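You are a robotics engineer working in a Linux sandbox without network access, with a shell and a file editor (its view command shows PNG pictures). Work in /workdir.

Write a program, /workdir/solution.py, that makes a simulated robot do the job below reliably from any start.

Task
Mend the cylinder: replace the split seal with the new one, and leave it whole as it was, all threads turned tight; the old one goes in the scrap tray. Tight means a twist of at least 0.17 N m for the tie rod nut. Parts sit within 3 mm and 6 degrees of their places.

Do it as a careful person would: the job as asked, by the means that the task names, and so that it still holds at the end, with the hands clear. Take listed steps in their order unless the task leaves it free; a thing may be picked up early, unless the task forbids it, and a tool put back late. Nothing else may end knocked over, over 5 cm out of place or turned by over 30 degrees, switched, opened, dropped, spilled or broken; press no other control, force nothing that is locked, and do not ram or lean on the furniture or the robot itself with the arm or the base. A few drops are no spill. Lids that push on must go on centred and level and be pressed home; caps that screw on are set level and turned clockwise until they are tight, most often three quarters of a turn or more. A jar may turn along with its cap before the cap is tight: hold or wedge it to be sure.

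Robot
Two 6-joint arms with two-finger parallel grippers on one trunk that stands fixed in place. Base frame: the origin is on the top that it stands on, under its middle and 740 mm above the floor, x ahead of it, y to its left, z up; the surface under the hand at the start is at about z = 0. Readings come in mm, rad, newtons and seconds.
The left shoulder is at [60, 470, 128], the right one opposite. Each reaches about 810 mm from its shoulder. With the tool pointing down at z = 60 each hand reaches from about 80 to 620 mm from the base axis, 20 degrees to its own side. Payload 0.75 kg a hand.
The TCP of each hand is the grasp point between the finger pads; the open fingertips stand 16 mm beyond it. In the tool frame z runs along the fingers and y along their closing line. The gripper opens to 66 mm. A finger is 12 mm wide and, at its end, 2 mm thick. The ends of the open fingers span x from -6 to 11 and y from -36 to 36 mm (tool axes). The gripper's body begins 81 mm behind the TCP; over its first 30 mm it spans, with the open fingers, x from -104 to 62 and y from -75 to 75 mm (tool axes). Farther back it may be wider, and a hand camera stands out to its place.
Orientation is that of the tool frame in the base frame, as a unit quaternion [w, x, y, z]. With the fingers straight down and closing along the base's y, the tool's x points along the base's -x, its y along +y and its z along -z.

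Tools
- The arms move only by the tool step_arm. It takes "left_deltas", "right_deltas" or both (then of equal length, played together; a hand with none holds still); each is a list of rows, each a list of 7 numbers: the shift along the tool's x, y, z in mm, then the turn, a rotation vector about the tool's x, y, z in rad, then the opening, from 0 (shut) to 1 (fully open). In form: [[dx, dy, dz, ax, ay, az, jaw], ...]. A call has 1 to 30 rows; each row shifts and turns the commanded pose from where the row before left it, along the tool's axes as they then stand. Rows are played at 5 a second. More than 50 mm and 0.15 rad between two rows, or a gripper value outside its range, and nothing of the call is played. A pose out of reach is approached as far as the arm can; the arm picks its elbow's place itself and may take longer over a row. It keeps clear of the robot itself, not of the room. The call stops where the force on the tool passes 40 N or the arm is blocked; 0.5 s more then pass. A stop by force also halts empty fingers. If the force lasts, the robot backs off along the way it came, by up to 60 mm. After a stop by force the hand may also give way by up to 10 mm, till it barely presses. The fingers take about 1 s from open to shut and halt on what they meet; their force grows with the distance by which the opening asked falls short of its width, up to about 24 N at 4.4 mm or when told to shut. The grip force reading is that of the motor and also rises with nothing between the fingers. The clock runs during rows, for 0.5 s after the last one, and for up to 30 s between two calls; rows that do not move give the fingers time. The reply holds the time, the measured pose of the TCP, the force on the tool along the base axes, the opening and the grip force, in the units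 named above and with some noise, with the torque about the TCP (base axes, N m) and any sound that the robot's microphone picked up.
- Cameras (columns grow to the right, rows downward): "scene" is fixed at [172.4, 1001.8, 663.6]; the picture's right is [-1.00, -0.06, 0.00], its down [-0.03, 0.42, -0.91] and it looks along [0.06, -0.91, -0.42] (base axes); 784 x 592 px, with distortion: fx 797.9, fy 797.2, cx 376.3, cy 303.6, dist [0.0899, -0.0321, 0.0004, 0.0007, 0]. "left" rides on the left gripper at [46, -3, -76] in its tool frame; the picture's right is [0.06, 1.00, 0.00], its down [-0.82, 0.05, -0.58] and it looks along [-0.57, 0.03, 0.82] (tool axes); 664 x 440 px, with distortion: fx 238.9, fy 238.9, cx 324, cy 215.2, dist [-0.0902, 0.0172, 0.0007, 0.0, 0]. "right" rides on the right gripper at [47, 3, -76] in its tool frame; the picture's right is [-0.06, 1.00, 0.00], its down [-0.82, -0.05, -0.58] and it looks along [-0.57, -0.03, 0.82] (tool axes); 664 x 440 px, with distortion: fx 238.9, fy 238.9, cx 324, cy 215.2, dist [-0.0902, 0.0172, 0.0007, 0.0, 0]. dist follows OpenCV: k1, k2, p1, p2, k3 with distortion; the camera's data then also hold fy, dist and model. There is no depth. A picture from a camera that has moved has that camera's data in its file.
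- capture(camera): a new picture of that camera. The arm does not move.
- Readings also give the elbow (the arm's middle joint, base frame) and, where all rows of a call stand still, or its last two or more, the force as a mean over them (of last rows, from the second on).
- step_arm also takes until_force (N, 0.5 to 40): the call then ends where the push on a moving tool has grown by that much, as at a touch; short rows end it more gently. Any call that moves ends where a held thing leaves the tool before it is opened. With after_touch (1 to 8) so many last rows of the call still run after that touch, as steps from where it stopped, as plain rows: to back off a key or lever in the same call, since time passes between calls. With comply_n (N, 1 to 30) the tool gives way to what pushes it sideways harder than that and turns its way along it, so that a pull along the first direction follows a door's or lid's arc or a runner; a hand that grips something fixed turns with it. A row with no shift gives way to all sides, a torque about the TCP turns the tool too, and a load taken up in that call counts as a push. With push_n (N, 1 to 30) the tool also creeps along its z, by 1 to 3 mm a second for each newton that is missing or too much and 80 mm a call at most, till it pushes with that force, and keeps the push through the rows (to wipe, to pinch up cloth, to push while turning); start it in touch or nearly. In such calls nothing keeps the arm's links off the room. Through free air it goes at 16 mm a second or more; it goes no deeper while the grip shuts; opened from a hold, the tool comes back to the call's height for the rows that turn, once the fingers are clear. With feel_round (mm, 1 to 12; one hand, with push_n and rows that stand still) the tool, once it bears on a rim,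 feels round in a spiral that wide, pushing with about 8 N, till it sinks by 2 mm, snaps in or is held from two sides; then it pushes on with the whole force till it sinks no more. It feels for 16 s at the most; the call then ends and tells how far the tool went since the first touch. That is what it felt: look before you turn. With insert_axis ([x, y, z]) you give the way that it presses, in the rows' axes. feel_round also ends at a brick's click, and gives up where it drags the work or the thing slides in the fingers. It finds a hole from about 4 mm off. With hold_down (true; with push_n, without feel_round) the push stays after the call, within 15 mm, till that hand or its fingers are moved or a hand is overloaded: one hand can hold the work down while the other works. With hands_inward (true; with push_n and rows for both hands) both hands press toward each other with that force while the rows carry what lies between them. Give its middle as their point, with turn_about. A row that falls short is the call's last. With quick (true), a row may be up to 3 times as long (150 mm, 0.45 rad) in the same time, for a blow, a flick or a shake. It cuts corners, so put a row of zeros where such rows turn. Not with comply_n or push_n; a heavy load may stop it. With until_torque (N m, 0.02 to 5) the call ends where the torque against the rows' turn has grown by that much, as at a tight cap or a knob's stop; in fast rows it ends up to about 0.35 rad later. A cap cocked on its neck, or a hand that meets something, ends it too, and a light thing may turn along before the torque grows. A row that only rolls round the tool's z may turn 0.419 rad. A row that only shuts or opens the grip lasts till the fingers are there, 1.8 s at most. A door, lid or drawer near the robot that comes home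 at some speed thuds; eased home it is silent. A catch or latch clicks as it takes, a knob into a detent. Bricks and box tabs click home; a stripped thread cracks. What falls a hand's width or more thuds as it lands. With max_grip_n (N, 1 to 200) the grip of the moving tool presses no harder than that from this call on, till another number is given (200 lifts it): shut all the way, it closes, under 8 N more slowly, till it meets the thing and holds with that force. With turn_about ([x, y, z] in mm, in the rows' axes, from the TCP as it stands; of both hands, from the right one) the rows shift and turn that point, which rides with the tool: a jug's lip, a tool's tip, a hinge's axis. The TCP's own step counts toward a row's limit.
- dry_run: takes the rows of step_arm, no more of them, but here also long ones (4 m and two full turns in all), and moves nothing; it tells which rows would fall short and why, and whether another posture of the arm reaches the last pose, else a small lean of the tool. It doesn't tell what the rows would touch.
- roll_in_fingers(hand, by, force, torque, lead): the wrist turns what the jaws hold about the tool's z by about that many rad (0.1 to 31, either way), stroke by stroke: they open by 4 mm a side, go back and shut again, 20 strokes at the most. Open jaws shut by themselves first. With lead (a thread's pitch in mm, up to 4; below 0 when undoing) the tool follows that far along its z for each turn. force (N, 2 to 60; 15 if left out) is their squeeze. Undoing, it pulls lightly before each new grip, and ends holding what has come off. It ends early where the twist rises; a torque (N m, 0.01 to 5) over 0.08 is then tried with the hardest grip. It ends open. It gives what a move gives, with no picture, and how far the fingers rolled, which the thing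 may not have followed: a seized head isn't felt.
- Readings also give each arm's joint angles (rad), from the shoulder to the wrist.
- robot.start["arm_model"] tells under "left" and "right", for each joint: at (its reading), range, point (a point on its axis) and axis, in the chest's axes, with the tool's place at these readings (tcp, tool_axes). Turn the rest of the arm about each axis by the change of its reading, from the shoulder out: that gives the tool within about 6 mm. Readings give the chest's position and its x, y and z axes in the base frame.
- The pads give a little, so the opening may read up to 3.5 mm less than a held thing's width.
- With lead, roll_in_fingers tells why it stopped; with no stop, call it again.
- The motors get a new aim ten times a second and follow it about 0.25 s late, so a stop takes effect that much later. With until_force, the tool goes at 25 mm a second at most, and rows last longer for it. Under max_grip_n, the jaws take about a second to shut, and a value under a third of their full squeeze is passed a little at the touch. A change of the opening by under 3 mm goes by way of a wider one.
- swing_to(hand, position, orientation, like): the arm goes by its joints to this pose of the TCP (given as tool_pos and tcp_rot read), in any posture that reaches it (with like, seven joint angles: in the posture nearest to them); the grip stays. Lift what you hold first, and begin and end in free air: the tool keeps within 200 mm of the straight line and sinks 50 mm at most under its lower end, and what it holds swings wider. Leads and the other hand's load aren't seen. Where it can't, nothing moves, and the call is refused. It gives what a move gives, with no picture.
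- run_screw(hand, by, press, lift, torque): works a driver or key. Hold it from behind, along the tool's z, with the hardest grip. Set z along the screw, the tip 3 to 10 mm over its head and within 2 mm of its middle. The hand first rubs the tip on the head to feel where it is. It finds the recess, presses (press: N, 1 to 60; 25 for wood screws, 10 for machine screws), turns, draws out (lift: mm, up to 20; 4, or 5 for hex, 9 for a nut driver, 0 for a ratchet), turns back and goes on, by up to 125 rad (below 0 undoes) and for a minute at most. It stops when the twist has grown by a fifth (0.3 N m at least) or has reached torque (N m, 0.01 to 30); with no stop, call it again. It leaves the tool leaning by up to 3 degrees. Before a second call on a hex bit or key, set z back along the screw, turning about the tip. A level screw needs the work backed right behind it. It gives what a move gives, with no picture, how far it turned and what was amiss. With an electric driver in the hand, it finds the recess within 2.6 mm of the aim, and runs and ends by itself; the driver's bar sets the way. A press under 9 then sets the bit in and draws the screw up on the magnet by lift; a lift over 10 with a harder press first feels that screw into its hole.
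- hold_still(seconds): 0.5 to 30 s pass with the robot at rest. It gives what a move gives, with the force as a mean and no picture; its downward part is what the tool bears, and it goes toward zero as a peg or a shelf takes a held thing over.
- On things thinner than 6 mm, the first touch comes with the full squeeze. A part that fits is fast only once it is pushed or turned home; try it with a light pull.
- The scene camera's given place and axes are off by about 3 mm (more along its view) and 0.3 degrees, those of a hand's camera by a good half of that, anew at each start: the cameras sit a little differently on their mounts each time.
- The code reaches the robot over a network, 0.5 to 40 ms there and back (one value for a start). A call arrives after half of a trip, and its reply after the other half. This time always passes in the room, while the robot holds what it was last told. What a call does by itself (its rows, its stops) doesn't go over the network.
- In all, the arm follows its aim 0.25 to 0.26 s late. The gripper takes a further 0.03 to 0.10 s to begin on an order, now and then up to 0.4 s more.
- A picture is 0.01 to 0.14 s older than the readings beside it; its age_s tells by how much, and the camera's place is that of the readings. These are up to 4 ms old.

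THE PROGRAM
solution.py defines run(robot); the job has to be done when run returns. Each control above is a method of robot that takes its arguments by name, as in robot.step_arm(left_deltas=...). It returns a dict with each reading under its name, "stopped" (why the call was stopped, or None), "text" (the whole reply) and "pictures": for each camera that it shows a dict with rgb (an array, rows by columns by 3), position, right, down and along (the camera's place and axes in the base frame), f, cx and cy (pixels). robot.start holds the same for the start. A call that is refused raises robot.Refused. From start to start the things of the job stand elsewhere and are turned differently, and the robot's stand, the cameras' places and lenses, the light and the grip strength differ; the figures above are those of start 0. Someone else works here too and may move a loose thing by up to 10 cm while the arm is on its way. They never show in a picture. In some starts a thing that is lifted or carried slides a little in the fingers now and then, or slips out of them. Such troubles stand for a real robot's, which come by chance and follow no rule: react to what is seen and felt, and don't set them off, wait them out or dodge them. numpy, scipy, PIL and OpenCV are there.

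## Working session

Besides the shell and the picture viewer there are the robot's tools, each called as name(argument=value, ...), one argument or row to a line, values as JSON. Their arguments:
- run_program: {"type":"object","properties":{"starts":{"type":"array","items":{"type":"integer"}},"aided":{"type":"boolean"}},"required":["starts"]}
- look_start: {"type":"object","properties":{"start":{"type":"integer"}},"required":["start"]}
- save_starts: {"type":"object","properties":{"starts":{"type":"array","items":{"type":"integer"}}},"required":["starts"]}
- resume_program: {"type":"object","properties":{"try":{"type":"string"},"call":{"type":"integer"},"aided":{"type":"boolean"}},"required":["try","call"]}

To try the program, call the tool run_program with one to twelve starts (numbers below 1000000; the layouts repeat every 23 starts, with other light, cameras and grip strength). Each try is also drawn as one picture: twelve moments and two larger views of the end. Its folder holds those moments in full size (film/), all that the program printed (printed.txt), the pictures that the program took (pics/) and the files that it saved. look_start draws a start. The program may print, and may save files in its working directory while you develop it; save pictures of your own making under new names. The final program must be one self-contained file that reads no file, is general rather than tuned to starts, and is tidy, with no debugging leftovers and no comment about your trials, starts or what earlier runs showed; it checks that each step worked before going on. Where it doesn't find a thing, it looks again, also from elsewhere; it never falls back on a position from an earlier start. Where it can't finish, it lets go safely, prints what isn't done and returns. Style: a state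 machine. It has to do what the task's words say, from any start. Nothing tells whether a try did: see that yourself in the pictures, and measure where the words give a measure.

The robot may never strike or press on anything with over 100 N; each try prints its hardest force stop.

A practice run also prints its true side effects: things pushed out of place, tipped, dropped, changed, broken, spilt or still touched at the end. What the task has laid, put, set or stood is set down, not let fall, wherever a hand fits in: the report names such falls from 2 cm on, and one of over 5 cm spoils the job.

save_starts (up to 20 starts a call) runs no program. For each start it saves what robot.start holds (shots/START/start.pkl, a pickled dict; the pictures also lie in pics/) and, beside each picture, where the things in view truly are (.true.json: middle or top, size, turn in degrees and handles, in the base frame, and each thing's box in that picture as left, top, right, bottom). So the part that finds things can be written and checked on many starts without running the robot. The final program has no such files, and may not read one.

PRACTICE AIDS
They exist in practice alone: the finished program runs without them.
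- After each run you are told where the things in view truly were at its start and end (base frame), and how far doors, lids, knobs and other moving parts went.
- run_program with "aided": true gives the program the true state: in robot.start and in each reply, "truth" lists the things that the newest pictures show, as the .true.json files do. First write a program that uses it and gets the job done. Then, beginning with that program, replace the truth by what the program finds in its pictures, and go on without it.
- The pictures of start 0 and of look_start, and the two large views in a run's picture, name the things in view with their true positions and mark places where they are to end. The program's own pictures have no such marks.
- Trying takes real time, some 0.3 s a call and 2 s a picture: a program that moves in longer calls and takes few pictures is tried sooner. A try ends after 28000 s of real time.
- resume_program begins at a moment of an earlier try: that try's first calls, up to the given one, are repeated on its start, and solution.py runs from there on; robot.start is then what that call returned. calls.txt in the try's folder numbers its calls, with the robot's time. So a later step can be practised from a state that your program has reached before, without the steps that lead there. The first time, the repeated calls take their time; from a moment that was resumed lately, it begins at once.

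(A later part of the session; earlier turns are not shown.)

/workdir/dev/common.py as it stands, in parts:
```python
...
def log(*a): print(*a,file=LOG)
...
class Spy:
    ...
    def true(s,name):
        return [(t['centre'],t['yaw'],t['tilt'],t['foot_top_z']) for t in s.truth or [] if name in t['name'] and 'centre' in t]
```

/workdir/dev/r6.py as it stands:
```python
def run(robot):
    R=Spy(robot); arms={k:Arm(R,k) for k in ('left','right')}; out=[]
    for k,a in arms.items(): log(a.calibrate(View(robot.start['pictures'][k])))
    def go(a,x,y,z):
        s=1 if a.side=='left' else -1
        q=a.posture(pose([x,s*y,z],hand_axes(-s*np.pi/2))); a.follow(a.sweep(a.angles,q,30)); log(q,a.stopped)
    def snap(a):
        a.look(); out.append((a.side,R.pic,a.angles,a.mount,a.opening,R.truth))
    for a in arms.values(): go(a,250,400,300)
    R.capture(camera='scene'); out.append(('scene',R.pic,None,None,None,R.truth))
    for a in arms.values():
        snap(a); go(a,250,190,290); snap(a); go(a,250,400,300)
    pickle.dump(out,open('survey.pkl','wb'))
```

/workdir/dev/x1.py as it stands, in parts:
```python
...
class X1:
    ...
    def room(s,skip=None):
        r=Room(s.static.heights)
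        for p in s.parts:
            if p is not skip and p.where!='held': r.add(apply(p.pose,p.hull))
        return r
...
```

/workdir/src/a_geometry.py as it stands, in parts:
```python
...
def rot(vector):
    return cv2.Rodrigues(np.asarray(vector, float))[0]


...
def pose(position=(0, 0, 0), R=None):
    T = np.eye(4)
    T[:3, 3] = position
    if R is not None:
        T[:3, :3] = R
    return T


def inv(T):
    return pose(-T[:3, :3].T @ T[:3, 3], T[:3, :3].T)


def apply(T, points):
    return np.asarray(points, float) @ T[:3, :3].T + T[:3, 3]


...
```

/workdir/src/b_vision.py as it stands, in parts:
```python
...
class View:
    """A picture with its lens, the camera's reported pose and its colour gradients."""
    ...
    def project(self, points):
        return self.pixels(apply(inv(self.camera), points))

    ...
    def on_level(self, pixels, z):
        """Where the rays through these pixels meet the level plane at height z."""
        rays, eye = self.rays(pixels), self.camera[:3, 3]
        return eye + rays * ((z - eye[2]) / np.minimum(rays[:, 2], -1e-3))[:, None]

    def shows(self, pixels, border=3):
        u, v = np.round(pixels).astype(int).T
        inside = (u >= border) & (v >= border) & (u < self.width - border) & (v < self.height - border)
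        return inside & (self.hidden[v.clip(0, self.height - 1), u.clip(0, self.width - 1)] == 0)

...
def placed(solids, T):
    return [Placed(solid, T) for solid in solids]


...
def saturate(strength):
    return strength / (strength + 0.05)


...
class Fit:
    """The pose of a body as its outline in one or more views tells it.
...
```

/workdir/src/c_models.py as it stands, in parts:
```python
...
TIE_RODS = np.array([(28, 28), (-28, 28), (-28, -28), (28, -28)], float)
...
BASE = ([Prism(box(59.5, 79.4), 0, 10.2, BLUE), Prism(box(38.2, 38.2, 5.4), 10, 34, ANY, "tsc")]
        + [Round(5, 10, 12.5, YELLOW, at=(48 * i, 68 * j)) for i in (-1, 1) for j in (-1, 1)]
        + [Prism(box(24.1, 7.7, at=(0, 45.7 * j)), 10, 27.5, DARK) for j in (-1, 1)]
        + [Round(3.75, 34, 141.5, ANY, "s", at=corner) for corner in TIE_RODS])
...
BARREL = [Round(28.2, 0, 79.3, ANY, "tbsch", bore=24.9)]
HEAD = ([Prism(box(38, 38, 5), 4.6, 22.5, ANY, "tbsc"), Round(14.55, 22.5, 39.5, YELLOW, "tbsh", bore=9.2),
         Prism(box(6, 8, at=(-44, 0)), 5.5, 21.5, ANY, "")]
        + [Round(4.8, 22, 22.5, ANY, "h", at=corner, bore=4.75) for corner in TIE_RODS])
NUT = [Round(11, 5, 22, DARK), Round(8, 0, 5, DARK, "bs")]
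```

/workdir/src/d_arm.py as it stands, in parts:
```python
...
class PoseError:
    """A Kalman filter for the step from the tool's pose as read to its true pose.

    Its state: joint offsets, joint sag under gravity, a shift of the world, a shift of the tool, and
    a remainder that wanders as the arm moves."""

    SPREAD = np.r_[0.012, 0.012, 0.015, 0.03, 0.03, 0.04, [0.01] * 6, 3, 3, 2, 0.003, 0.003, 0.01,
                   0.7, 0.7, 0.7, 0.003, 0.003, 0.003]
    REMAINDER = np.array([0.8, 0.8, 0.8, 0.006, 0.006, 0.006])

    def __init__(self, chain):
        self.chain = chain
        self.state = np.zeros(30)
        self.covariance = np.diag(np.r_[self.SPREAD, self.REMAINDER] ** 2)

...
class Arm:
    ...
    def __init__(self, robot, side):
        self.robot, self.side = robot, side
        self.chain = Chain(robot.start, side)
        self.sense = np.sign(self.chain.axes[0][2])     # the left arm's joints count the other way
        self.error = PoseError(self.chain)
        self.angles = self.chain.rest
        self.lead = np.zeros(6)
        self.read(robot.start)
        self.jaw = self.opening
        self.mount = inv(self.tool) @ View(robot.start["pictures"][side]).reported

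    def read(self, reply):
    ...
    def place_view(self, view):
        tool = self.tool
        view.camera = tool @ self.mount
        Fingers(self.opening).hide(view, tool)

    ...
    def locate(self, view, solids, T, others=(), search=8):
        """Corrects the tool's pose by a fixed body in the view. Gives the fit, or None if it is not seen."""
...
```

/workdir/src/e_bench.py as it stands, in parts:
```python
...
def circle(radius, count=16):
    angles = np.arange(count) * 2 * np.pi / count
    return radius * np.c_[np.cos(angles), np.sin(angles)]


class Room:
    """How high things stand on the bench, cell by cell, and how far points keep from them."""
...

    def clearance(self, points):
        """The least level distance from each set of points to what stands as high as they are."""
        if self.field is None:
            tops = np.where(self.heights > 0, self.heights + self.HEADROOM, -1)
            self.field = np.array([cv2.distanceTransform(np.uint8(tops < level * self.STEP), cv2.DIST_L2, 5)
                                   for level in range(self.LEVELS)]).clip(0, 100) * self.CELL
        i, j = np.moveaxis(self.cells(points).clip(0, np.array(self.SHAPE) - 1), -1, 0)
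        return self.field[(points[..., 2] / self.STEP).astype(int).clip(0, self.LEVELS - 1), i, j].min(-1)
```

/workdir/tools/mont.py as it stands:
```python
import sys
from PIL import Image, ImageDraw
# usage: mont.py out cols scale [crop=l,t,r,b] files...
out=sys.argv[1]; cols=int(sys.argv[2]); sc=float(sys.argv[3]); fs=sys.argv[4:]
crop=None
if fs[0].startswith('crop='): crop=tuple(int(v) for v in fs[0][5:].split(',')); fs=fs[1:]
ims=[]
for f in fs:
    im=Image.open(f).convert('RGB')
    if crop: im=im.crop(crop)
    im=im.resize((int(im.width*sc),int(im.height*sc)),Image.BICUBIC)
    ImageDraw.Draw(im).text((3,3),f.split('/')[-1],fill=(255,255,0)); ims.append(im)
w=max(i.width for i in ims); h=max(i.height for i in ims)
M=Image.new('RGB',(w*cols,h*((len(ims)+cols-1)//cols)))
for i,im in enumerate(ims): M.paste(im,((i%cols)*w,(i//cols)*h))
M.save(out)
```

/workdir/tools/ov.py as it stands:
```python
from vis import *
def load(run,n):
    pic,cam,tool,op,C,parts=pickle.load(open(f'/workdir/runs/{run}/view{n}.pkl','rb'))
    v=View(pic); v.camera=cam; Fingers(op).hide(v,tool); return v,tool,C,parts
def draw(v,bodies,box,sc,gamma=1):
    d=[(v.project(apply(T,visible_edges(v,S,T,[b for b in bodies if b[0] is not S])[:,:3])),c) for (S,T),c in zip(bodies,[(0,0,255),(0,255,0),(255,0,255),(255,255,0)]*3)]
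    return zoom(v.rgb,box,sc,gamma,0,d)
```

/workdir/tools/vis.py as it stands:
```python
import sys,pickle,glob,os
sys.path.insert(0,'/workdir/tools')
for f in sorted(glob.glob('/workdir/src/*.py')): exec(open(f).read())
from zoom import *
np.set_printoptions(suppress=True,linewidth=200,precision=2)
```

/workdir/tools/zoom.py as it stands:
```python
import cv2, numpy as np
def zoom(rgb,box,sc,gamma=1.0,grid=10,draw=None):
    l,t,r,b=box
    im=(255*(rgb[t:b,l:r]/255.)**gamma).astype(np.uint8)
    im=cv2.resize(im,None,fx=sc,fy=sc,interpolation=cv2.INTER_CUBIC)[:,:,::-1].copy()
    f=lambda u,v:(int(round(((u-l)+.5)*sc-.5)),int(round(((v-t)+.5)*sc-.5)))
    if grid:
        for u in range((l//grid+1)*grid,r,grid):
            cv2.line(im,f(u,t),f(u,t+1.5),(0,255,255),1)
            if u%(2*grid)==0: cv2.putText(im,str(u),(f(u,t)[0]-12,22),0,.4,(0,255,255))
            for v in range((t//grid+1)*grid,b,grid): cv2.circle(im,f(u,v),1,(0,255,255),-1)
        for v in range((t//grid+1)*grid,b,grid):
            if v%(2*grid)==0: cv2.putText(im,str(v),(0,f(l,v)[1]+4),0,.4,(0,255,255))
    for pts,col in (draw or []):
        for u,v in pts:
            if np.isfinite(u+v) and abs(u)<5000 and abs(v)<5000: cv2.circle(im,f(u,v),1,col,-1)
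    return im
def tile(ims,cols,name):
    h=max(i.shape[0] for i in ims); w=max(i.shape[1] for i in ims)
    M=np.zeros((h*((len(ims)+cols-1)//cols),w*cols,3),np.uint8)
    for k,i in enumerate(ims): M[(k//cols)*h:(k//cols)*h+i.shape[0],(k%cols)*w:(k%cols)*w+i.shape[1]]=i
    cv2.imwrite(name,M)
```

```bash
cd /workdir && sed -i 's/        self.jaw = self.opening$/        self.jaw = min(self.opening, FULL_OPENING)/' src/d_arm.py && grep -n "self.jaw = " src/d_arm.py
cat runs/016_start0/log.txt; python3 tools/mont.py v/a.png 4 0.6 $(ls runs/016_start{0,4,9,11}/pics/*{left,right}.png | grep -v "/000_" | sort)
```

```text
122:        self.jaw = min(self.opening, FULL_OPENING)
266:        self.jaw = min(opening, FULL_OPENING)
True
True
[ 0.35 -0.48  1.79 -0.    1.84 -1.22] None
[ 0.35 -0.48  1.79 -0.    1.84 -1.22] None
[ 0.98 -0.05  1.42 -0.    1.77 -0.6 ] None
[ 0.35 -0.48  1.79 -0.    1.84 -1.22] None
[ 0.97 -0.05  1.42 -0.    1.77 -0.6 ] None
[ 0.35 -0.48  1.79 -0.    1.84 -1.22] None
```

View /workdir/v/a.png

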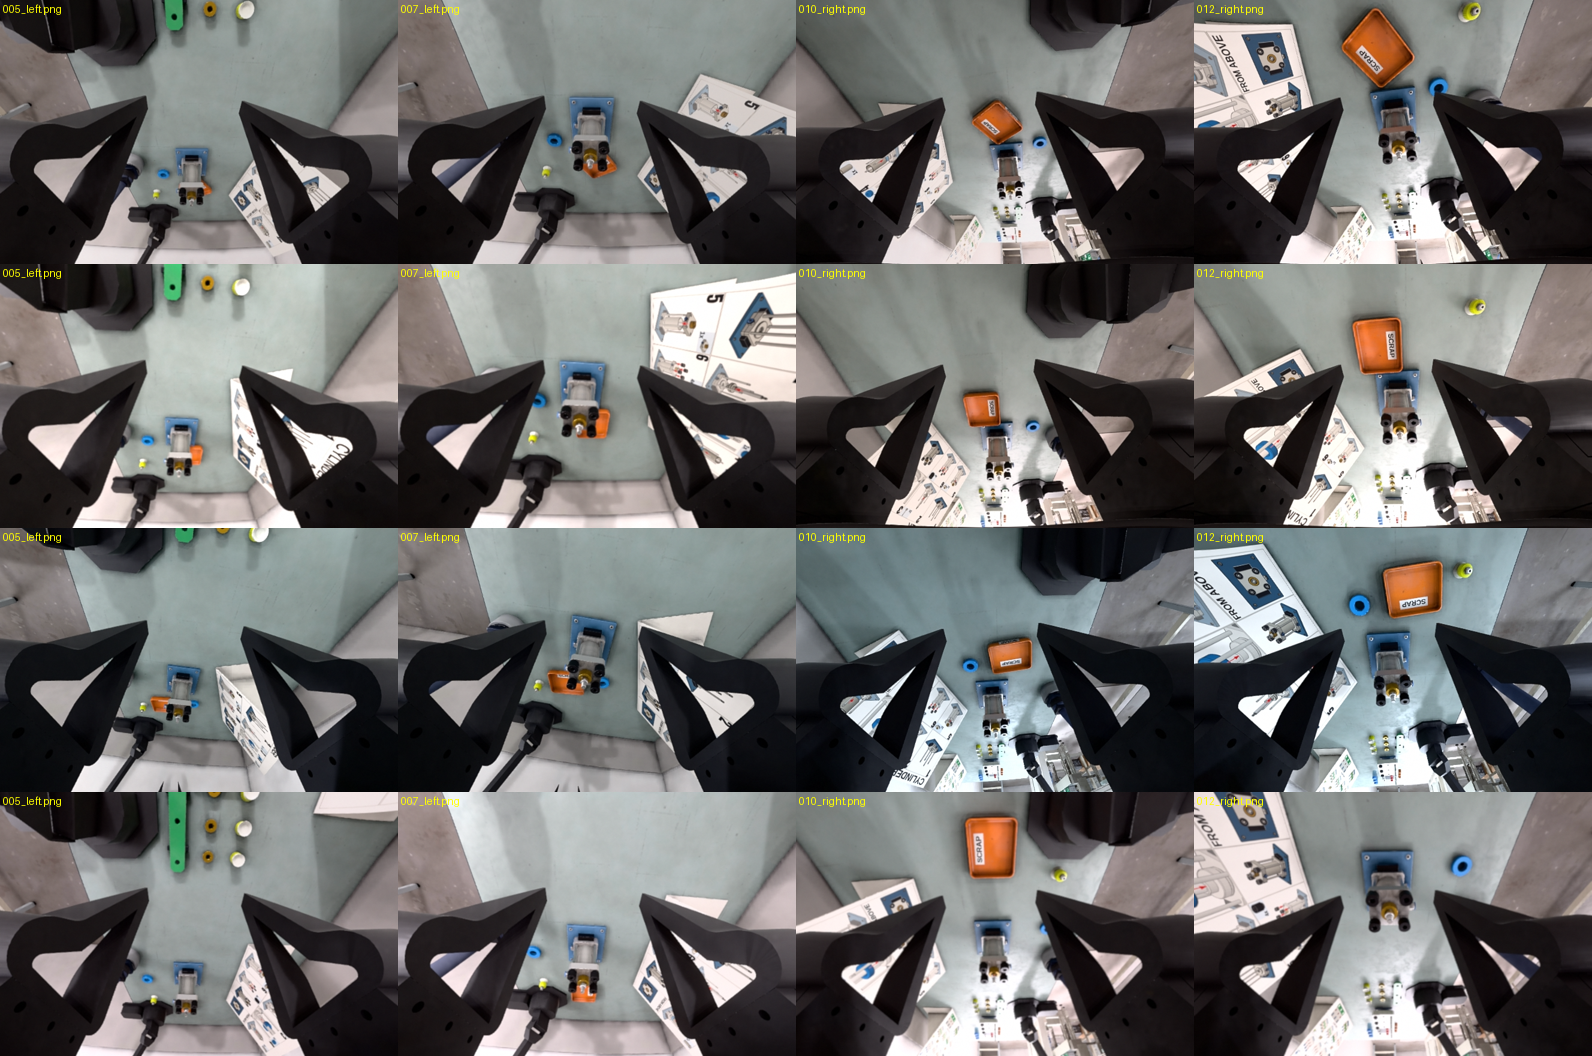

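```bash
cd /workdir && cat > tools/surv.py <<'E'
from vis import *
import json
def truth(k):
    T={}
    for c in ('scene','left','right'):
        for t in json.load(open(f'/workdir/shots/{k}/pics/000_{c}.true.json'))['things']:
            if 'centre' in t: T[t['name']]=t
    return T
def views(k):
    S=pickle.load(open(f'/workdir/shots/{k}/start.pkl','rb')); out=[('scene',View(S['pictures']['scene']),None)]
    f=f'/workdir/runs/016_start{k}/survey.pkl'
    if os.path.exists(f):
        class Rb: start=S
        arms={s:Arm(Rb,s) for s in ('left','right')}; out=[]
        for side,pic,q,mount,op,tr in pickle.load(open(f,'rb')):
            v=View(pic); a=arms.get(side)
            if a: a.angles,a.mount,a.opening=q,mount,op; a.place_view(v)
            out.append((side,v,a and (a,q)))
    return out
E
cat > /tmp/c2.py <<'E'
import sys; sys.path.insert(0,'/workdir/tools')
from surv import *
acc={}
for k in range(12):
    T=truth(k); c=T['piston rod']['centre']; C=pose([c[0],c[1],0])
    for side,v,aq in views(k):
        if aq:
            a,q=aq; a.angles=q; a.place_view(v); M=BASE+placed(BARREL,pose([0,0,34]))+placed(HEAD,pose([0,0,110]))+sum([placed(NUT,pose([*p,132])) for p in TIE_RODS],[])
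            f=a.locate(v,M,C,search=25)
            if f is None: print('nofix',k,side); continue
        L=np.log(cv2.GaussianBlur(v.rgb.astype(np.float32),(0,0),1)+8); F=np.dstack([L[...,0]-L[...,1],L[...,2]-L[...,1],L.mean(2)])
        def samp(P):
            px=v.project(P); ok=v.shows(px); u,w=np.round(px[ok]).astype(int).T
            return np.median(F[w,u],0) if ok.sum()>len(P)/2 or ok.sum()>100 else None
        g=np.stack(np.meshgrid(np.arange(80,420,8),np.arange(-400,350,8),[0]),-1).reshape(-1,3); b=samp(g); acc.setdefault('bench',[]).append(b)
        ring=lambda c,r,z: np.c_[circle(r)+c[:2],np.full(16,z)]
        P={'plate':apply(C,np.array([(x,y,10) for x in (-50,50) for y in range(-60,61,10)]+[(x,y,10) for y in (-70,70) for x in range(-40,41,10)])),'gland':ring(c,12,149.5),'headtop':ring(c,21,132.5),'nut':np.vstack([ring(np.array(c[:2])+p,8,154) for p in TIE_RODS])}
        if 'new seal' in T: P['seal']=ring(T['new seal']['centre'],18,14)
        if 'scrap tray' in T: P['tray']=ring(T['scrap tray']['centre'],35,4)
        for n,p in P.items():
            s=samp(p)
            if s is not None: acc.setdefault(n,[]).append(s-b)
for n,a in acc.items():
    a=np.array(a); print(n,len(a),*np.percentile(a,[0,10,50,90,100],axis=0).T)
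E
python3 /tmp/c2.py
```

```text
bench 28 [-0.14 -0.1  -0.04 -0.02 -0.  ] [-0.1  -0.07 -0.02  0.03  0.04] [4.43 4.62 4.92 5.18 5.24]
plate 28 [-0.52 -0.48 -0.29 -0.08 -0.01] [0.12 0.15 0.28 0.33 0.36] [-0.61 -0.43 -0.34 -0.19 -0.07]
gland 28 [0.07 0.11 0.27 0.34 0.37] [-1.33 -1.   -0.52 -0.1  -0.01] [-0.93 -0.74 -0.49  0.1   0.31]
headtop 28 [0.1  0.12 0.15 0.22 0.26] [-0.15 -0.11 -0.04 -0.01 -0.01] [-1.03 -0.84 -0.49 -0.39 -0.3 ]
nut 28 [0.04 0.05 0.13 0.21 0.27] [-0.06 -0.01  0.03  0.09  0.14] [-2.02 -1.7  -1.14 -0.    0.18]
seal 26 [-1.65 -1.39 -0.95 -0.33 -0.02] [0.24 0.32 0.44 0.47 0.5 ] [-0.76 -0.51 -0.31 -0.12  0.06]
tray 18 [0.11 0.18 0.61 0.72 0.77] [-0.97 -0.93 -0.51 -0.05  0.01] [-0.97 -0.59 -0.31 -0.07  0.13]
```

```bash
cd /workdir && cat > /tmp/c3.py <<'E'
import sys; sys.path.insert(0,'/workdir/tools')
from ov import *
from surv import views
ims=[]
for n in (414,418,422,433):
    try: v,tool,C,parts=load('013_start3',n)
    except Exception as e: print(n,e); continue
    T=[p[2] for p in parts if p[0]=='head'][0]; u,w=v.project(T[:3,3]+Z*20).astype(int); r=int(70*239/np.linalg.norm(v.camera[:3,3]-T[:3,3]-Z*20)); 
    ims.append(cv2.resize(zoom(v.rgb,(max(0,u-r),max(0,w-r),u+r,w+r),3,.8,0),(400,400)))
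for k in (0,4):
  for side,v,aq in views(k)[2::2]:
    u,w=v.project(np.array([243,0,90.])).astype(int); r=75; ims.append(cv2.resize(zoom(v.rgb,(u-r,w-r,u+r,w+r),3,.8,0),(400,400)))
tile(ims,4,'/workdir/v/a.png')
E
ls runs/013_start3 | grep view | tr '\n' ' '; python3 /tmp/c3.py
```

```text
view376.pkl view380.pkl view382.pkl view389.pkl view391.pkl view393.pkl view398.pkl view401.pkl view404.pkl view407.pkl view409.pkl view412.pkl view416.pkl view418.pkl view430.pkl view432.pkl view434.pkl view442.pkl view445.pkl view448.pkl view450.pkl view453.pkl view457.pkl view459.pkl view468.pkl view470.pkl view472.pkl view474.pkl view478.pkl view484.pkl view490.pkl view496.pkl view502.pkl view508.pkl view514.pkl view520.pkl view526.pkl 414 [Errno 2] No such file or directory: '/workdir/runs/013_start3/view414.pkl'
422 [Errno 2] No such file or directory: '/workdir/runs/013_start3/view422.pkl'
433 [Errno 2] No such file or directory: '/workdir/runs/013_start3/view433.pkl'
```

View /workdir/v/a.png

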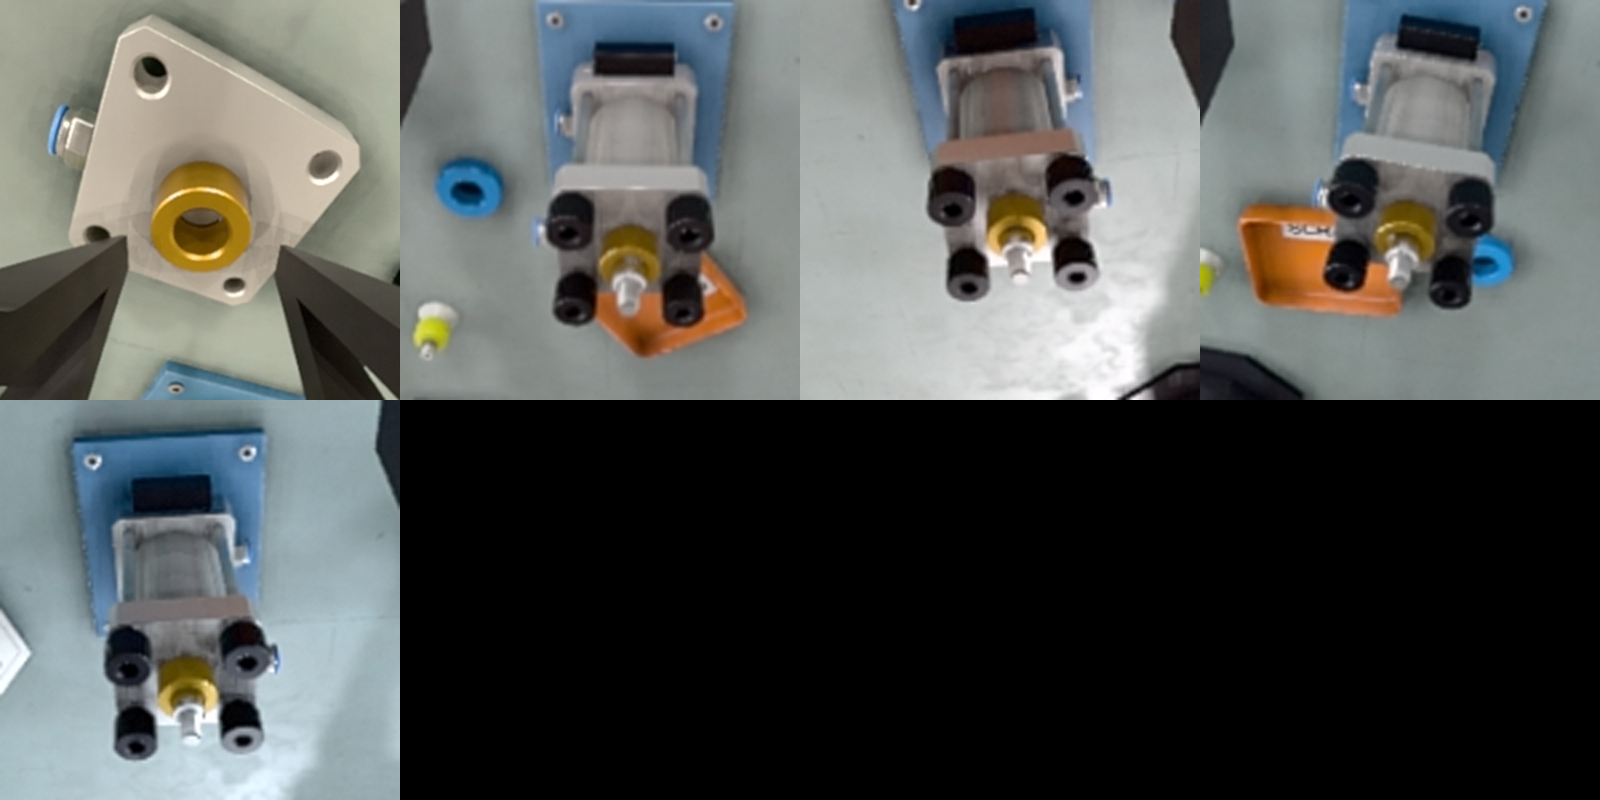

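```bash
cd /workdir && python3 - <<'E'
import re
s=open('src/e_bench.py').read()
s=s.replace('''    def clearance(self, points):''','''    def carve(self, view, open_pixels):
        """Lowers each cell to the least height at which the view shows bare bench behind it."""
        i, j = np.indices(self.SHAPE).reshape(2, -1)
        places = np.c_[i, j] * self.CELL + self.CORNER
        for height in (0, 12, 25, 45, 70, 100, 140, 190):
            todo = self.heights[i, j] > height
            points = apply(inv(view.camera), np.c_[places[todo], np.full(todo.sum(), height)])
            pixels = view.pixels(points)
            u, v = np.round(pixels).astype(int).clip(0, [view.width - 1, view.height - 1]).T
            bare = (points[:, 2] > 50) & view.shows(pixels) & open_pixels[v, u]
            self.heights[i[todo][bare], j[todo][bare]] = height
        self.field = None

    def clearance(self, points):''')
open('src/e_bench.py','w').write(s)
E
cat > src/f_search.py <<'E'
# --------------------------------------------------------------------------------------
# Searching a picture for a thing by its colours
# --------------------------------------------------------------------------------------


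def ramp(values, none, full):
    return ((values - none) / (full - none)).clip(0, 1).astype(np.float32)


def colour_layers(view):
    """How much each pixel looks like each material, judged against the colour of the bench."""
    red, green, blue = cv2.split(np.log(cv2.GaussianBlur(view.rgb.astype(np.float32), (0, 0), 1) + 8))
    tones = cv2.merge([red - green, blue - green, (red + green + blue) / 3])
    pixels = np.mgrid[4:view.width:8, 4:view.height:8].reshape(2, -1).T
    ground = view.on_level(pixels, 0)
    samples = tones[pixels[:, 1], pixels[:, 0]]
    near = view.shows(pixels) & (abs(ground[:, :2] - [250, 0]) < [300, 550]).all(1)
    greenish = (abs(samples[:, :2] - [-0.12, -0.05]) < [0.2, 0.22]).all(1) & (samples[:, 2] > 3.7)
    if (near & greenish).sum() > 30:
        samples = samples[near & greenish]
    bench = np.array([np.percentile(samples[:, 0], 30), *np.median(samples[:, 1:], axis=0)])
    for _ in range(4):
        misses = np.linalg.norm(samples[:, :2] - bench[:2], axis=1)
        bench = np.median(samples[misses <= max(0.05, misses.min())], axis=0)
    redder, bluer, lighter = cv2.split(tones - bench.astype(np.float32))
    slope = np.sqrt(view.slopes[0] ** 2 + view.slopes[1] ** 2).max(2)
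    return {"bench": ramp(np.hypot(redder, 0.6 * bluer), 0.085, 0.045) * ramp(lighter, -1.2, -0.9),
            "blue": ramp(bluer - redder, 0.2, 0.4), "bright blue": ramp(bluer - redder, 0.6, 1.0),
            "warm": ramp(redder - bluer, 0.45, 0.8), "orange": ramp(redder, 0.3, 0.5) * ramp(bluer, -0.1, -0.3),
            "dark": ramp(lighter, -0.5, -1.0) * ramp(abs(redder - bluer), 0.6, 0.4), "edge": saturate(slope)}


def ring(inner, outer):
    return lambda x, y: (inner <= np.hypot(x, y)) & (np.hypot(x, y) <= outer)


def frame(half_x, half_y, inner, outer):
    """The band that lies from inner to outer beyond a rectangle."""
    def inside(x, y):
        beyond = np.maximum(abs(x) - half_x, abs(y) - half_y)
        return (inner <= beyond) & (beyond <= outer)
    return inside


class Pattern:
    """Patches of colour that give a thing away. Each is a weight, a layer, a height and a level shape."""

    def __init__(self, radius, turns, *patches):
        self.radius, self.turns, self.patches = radius, turns, patches

    def candidates(self, view, around, reach, count=3, step=2.0):
        """The likeliest places on the bench within reach of a point, best first: (score, pose)."""
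        layers = colour_layers(view)
        offsets = np.arange(-reach - self.radius, reach + self.radius + step, step)
        grid = np.stack(np.meshgrid(around[0] + offsets, around[1] + offsets, indexing="ij"), -1)
        x, y = np.mgrid[-self.radius:self.radius + 0.1:step, -self.radius:self.radius + 0.1:step]
        maps = [self.level_map(view, layers[layer], grid, height) for _, layer, height, _ in self.patches]
        scores = np.zeros((len(self.turns), *grid.shape[:2]), np.float32)
        for score, turn in zip(scores, self.turns):
            for (weight, _, _, shape), (values, seen) in zip(self.patches, maps):
                kernel = np.float32(shape(x * np.cos(turn) + y * np.sin(turn), y * np.cos(turn) - x * np.sin(turn)))
                total, share = (cv2.filter2D(m, -1, kernel / kernel.sum()) for m in (values, seen))
                score += weight * total / np.maximum(share, 0.7 if weight > 0 else 0.05)
        best, found = scores.max(0), []
        best[np.linalg.norm(grid - around[:2], axis=2) > reach] = -1
        for _ in range(count):
            i, j = np.unravel_index(best.argmax(), best.shape)
            found.append((float(best[i, j]), pose([*grid[i, j], 0], rot(Z * self.turns[scores[:, i, j].argmax()]))))
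            best[np.linalg.norm(grid - grid[i, j], axis=2) < 0.6 * self.radius] = -1
        return found

    @staticmethod
    def level_map(view, layer, grid, height):
        points = apply(inv(view.camera), np.dstack([grid, np.full(grid.shape[:2], height)]))
        pixels = view.pixels(points)
        seen = np.float32(view.shows(pixels.reshape(-1, 2)).reshape(grid.shape[:2]) & (points[..., 2] > 20))
        return cv2.remap(layer, np.float32(pixels), None, cv2.INTER_LINEAR) * seen, seen


CYLINDER_LOOKS = Pattern(96, np.radians(np.arange(-90, 90, 7.5)),
                         (0.7, "blue", 10, frame(60, 80, -18, -2)), (-0.7, "blue", 5, frame(60, 80, 7, 16)),
                         (-0.3, "bright blue", 10, frame(60, 80, -18, -2)), (0.25, "warm", 143, ring(0, 13)),
                         (0.3, "dark", 145, lambda x, y: np.hypot(abs(x) - 28, abs(y) - 28) < 9))
TRAY_LOOKS = Pattern(90, np.radians(np.arange(-90, 90, 5)),
                     (1, "orange", 16, frame(65, 55, -25, 0)), (-1, "orange", 16, frame(65, 55, 2, 12)))
NEW_SEAL_LOOKS, OLD_SEAL_LOOKS = (Pattern(40, [0], (1, layer, 10, ring(14, 23)), (-1, layer, 7, ring(33, 40)))
                                  for layer in ("bright blue", "warm"))
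NUT_LOOKS = Pattern(30, [0], (1, "dark", 11, ring(0, 11)), (-1, "dark", 11, ring(23, 30)))
HEAD_LOOKS = Pattern(60, np.radians(np.arange(-45, 45, 7.5)),
                     (0.6, "warm", 37, ring(6, 14)), (-0.6, "warm", 37, ring(27, 33)),
                     (0.8, "edge", 22.5, frame(38, 38, -1.2, 1.2)), (-0.3, "bench", 22.5, frame(38, 38, -12, -2)))
BARREL_LOOKS = Pattern(40, [0], (1.5, "edge", 79.3, ring(24, 29)), (-1, "edge", 79.3, ring(17, 21)),
                       (-1, "edge", 79.3, ring(33, 38)))
E
cat > /tmp/c4.py <<'E'
import sys,time; sys.path.insert(0,'/workdir/tools')
from surv import *
M=BASE+placed(BARREL,pose([0,0,34]))+placed(HEAD,pose([0,0,110]))+sum([placed(NUT,pose([*p,132])) for p in TIE_RODS],[])
yaw=lambda T: np.degrees(np.arctan2(T[1,0],T[0,0]))
for k in range(12):
    T=truth(k); c=T['piston rod']['centre']
    S=pickle.load(open(f'/workdir/shots/{k}/start.pkl','rb')); v=View(S['pictures']['scene']); t0=time.time()
    cs=CYLINDER_LOOKS.candidates(v,np.array([250,0.]),450,step=3.); t1=time.time()
    f=Fit([v],M,cs[0][1],[8,8,2,.004,.004,.1],search=8)
    out=f'{k} cyl {cs[0][0]:.2f} {cs[1][0]:.2f} {(cs[0][1][:2,3]-c[:2])} {yaw(cs[0][1]):.0f} fit {f.support:.2f} {f.count} {f.pose[:3,3]-[*c[:2],0]} {yaw(f.pose):.1f} t{t1-t0:.1f}'
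    for n,P in (('new seal',NEW_SEAL_LOOKS),('scrap tray',TRAY_LOOKS)):
        cs=P.candidates(v,np.array([250,0.]),500,step=3. if P is TRAY_LOOKS else 2.); tt=T.get(n)
        out+=f' | {cs[0][0]:.2f} {cs[1][0]:.2f} {cs[0][1][:2,3]-tt["centre"][:2] if tt else cs[0][1][:2,3]}'+(f' {(yaw(cs[0][1])-tt["yaw"])%180:.0f}' if tt and P is TRAY_LOOKS else '')
    print(out)
E
python3 /tmp/c4.py
```

```text
0 cyl 1.00 0.43 [-2. 15.] 0 fit 0.80 528 [-0.44  1.24 -4.  ] -0.2 t10.0 | 0.97 0.44 [0. 9.] | 0.26 0.25 [4. 0.] 81
1 cyl 0.80 0.39 [4. 1.] 0 fit 0.85 484 [6.25 0.66 0.71] 0.2 t9.7 | 1.00 0.52 [ 7. -1.] | 0.60 0.40 [ 254. -377.]
2 cyl 0.86 0.45 [-14.  -2.] 0 fit 0.90 515 [-3.11  2.91 -2.66] -0.1 t9.9 | 0.96 0.55 [-3.  0.] | 0.62 0.26 [ 197. -347.]
3 cyl 0.91 0.38 [-8.  3.] 0 fit 0.88 533 [-5.97  7.19 -2.85] -0.0 t9.8 | 1.00 0.53 [-6.  7.] | 0.87 0.31 [-4.  6.] 0
4 cyl 0.91 0.39 [-8.  3.] 0 fit 0.85 654 [-2.54  0.74 -4.65] 0.0 t9.7 | 1.00 0.38 [-7.  3.] | 0.69 0.24 [-7.  5.] 178
5 cyl 0.94 0.39 [-2.  4.] 0 fit 0.88 507 [ 2.54 -2.98 -1.89] 0.2 t9.6 | 1.00 0.36 [0. 0.] | 0.82 0.43 [ 236. -356.]
6 cyl 0.91 0.53 [4. 1.] 0 fit 0.88 561 [8.01 5.12 0.48] -0.3 t9.6 | 1.00 0.47 [6. 2.] | 0.80 0.29 [ 215. -290.]
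7 cyl 0.81 0.46 [-2.  7.] 0 fit 0.86 540 [ 0.76  3.69 -3.18] 0.0 t9.8 | 1.00 0.51 [-1.  6.] | 0.75 0.39 [ 206. -305.]
8 cyl 0.92 0.39 [-8. 10.] 0 fit 0.83 482 [-4.3   2.8  -2.79] 0.1 t9.7 | 1.00 0.35 [-4.  7.] | 0.69 0.39 [-4. 19.] 0
9 cyl 0.93 0.46 [-8. -8.] 0 fit 0.85 410 [-3.21 -3.04 -1.1 ] 0.2 t9.7 | 1.00 0.46 [-3. -5.] | 0.84 0.30 [ 242. -392.]
10 cyl 0.72 0.38 [-8. 12.] 0 fit 0.80 770 [ 0.41  4.65 -4.77] 0.2 t9.8 | 0.71 0.52 [-2. 13.] | 0.63 0.49 [-1.  6.] 0
11 cyl 0.90 0.42 [ 4. -9.] 0 fit 0.85 531 [ 6.46 -9.69  0.4 ] 0.0 t9.8 | 0.96 0.42 [ 8. -9.] | 0.63 0.32 [  4. -30.] 93
```

```bash
cd /workdir && sed -i 's/\[0.01\] \* 6, 3, 3, 2, 0.003/[0.01] * 6, 7, 7, 2, 0.003/' src/d_arm.py && cat > /tmp/c5.py <<'E'
import sys,time; sys.path.insert(0,'/workdir/tools')
from surv import *
M=BASE+placed(BARREL,pose([0,0,34]))+placed(HEAD,pose([0,0,110]))+sum([placed(NUT,pose([*p,132])) for p in TIE_RODS],[])
yaw=lambda T: np.degrees(np.arctan2(T[1,0],T[0,0]))
ims=[]
for k in (0,4,9,11):
    T=truth(k); c=T['piston rod']['centre']; C=pose([*c[:2],0]); room=Room(np.full(Room.SHAPE,270,np.float32)); m=[]
    for side,v,aq in views(k):
        t0=time.time()
        if aq:
            a,q=aq; a.angles=q; a.place_view(v); f=a.locate(v,M,C,search=25)
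        else:
            f=Fit([v],M,C,[8,8,4,.004,.004,.01],search=12); v.camera=C@inv(f.pose)@v.camera
        t1=time.time(); L=colour_layers(v); bare=cv2.erode(np.uint8(L['bench']>.5),np.ones((3,3)))>0; room.carve(v,bare); t2=time.time()
        out=f'{k} {side} {f.support:.2f} {f.count} t {t1-t0:.1f} {t2-t1:.1f}'
        for n,P in (('new seal',NEW_SEAL_LOOKS),('scrap tray',TRAY_LOOKS)):
            cs=P.candidates(v,np.array([250,0.]),500,step=4. if P is TRAY_LOOKS else 3.); tt=T.get(n)
            out+=f' | {cs[0][0]:.2f} {cs[1][0]:.2f} {cs[0][1][:2,3]-tt["centre"][:2] if tt else cs[0][1][:2,3]}'+(f' {(yaw(cs[0][1])-tt["yaw"])%180:.0f}' if tt and P is TRAY_LOOKS else '')
        print(out,f'{time.time()-t2:.1f}')
    im=cv2.applyColorMap(np.uint8(255*(room.heights/270)**.5),cv2.COLORMAP_JET)[::-1,::-1]; ims.append(cv2.resize(im,None,fx=2,fy=2,interpolation=cv2.INTER_NEAREST))
tile(ims,2,'/workdir/v/a.png')
E
python3 /tmp/c5.py; python3 -c "
import cv2; print(cv2.getNumThreads(), cv2.__version__)"
```

```text
0 scene 0.65 526 t 0.1 0.2 | 0.96 0.49 [-1. -1.] | 0.23 0.22 [-2. 18.] 76 4.9
0 left 0.75 343 t 0.3 0.1 | 0.98 0.31 [-1. -1.] | 0.28 0.24 [10. -6.] 76 4.6
0 left 0.85 395 t 0.3 0.1 | 1.00 0.22 [-1. -1.] | 0.53 0.23 [ 18. -10.] 91 4.7
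0 right 0.72 345 t 0.3 0.1 | 0.67 0.43 [  2. -10.] | 0.81 0.31 [6. 2.] 1 4.7
0 right 0.87 393 t 0.4 0.1 | 1.00 0.37 [-1. -1.] | 0.88 0.31 [2. 2.] 1 4.6
4 scene 0.86 652 t 0.1 0.1 | 1.00 0.42 [-1.  0.] | 0.63 0.26 [0. 5.] 178 4.6
4 left 0.76 343 t 0.2 0.1 | 0.67 0.43 [2. 6.] | 0.51 0.30 [-12.  13.] 93 4.6
4 left 0.87 394 t 0.3 0.1 | 0.71 0.27 [5. 0.] | 0.58 0.30 [-8.  5.] 93 4.6
4 right 0.70 342 t 0.3 0.1 | 1.00 0.49 [-1. -3.] | 0.87 0.35 [0. 5.] 178 4.5
4 right 0.90 396 t 0.3 0.1 | 1.00 0.42 [-1. -3.] | 0.87 0.30 [0. 1.] 178 4.4
9 scene 0.86 410 t 0.1 0.1 | 1.00 0.47 [-1. -3.] | 0.88 0.32 [ 248. -390.] 4.5
9 left 0.66 307 t 0.2 0.1 | 0.95 0.34 [-1.  0.] | 0.14 0.13 [ 276. -410.] 4.4
9 left 0.78 375 t 0.3 0.1 | 0.99 0.25 [-4.  0.] | 0.59 0.38 [ 248. -402.] 4.4
9 right 0.69 377 t 0.3 0.1 | 0.35 0.34 [182. -21.] | 0.85 0.35 [ 244. -390.] 4.5
9 right 0.82 397 t 0.3 0.1 | 0.87 0.30 [ 2. -3.] | 0.03 0.03 [252.  26.] 4.6
11 scene 0.85 532 t 0.1 0.1 | 0.96 0.41 [1. 1.] | 0.62 0.30 [ -2. -16.] 93 4.6
11 left 0.72 342 t 0.3 0.1 | 0.97 0.33 [-2. -2.] | 0.35 0.32 [ 6. 16.] 178 4.4
11 left 0.83 395 t 0.2 0.1 | 0.94 0.26 [4. 1.] | 0.50 0.36 [ 6. -8.] 178 4.4
11 right 0.68 342 t 0.2 0.1 | 0.63 0.41 [  1. -11.] | 0.68 0.34 [2. 0.] 3 4.5
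11 right 0.84 387 t 0.3 0.1 | 0.33 0.33 [136.  10.] | 0.85 0.34 [2. 0.] 178 4.8
2 4.12.0
```

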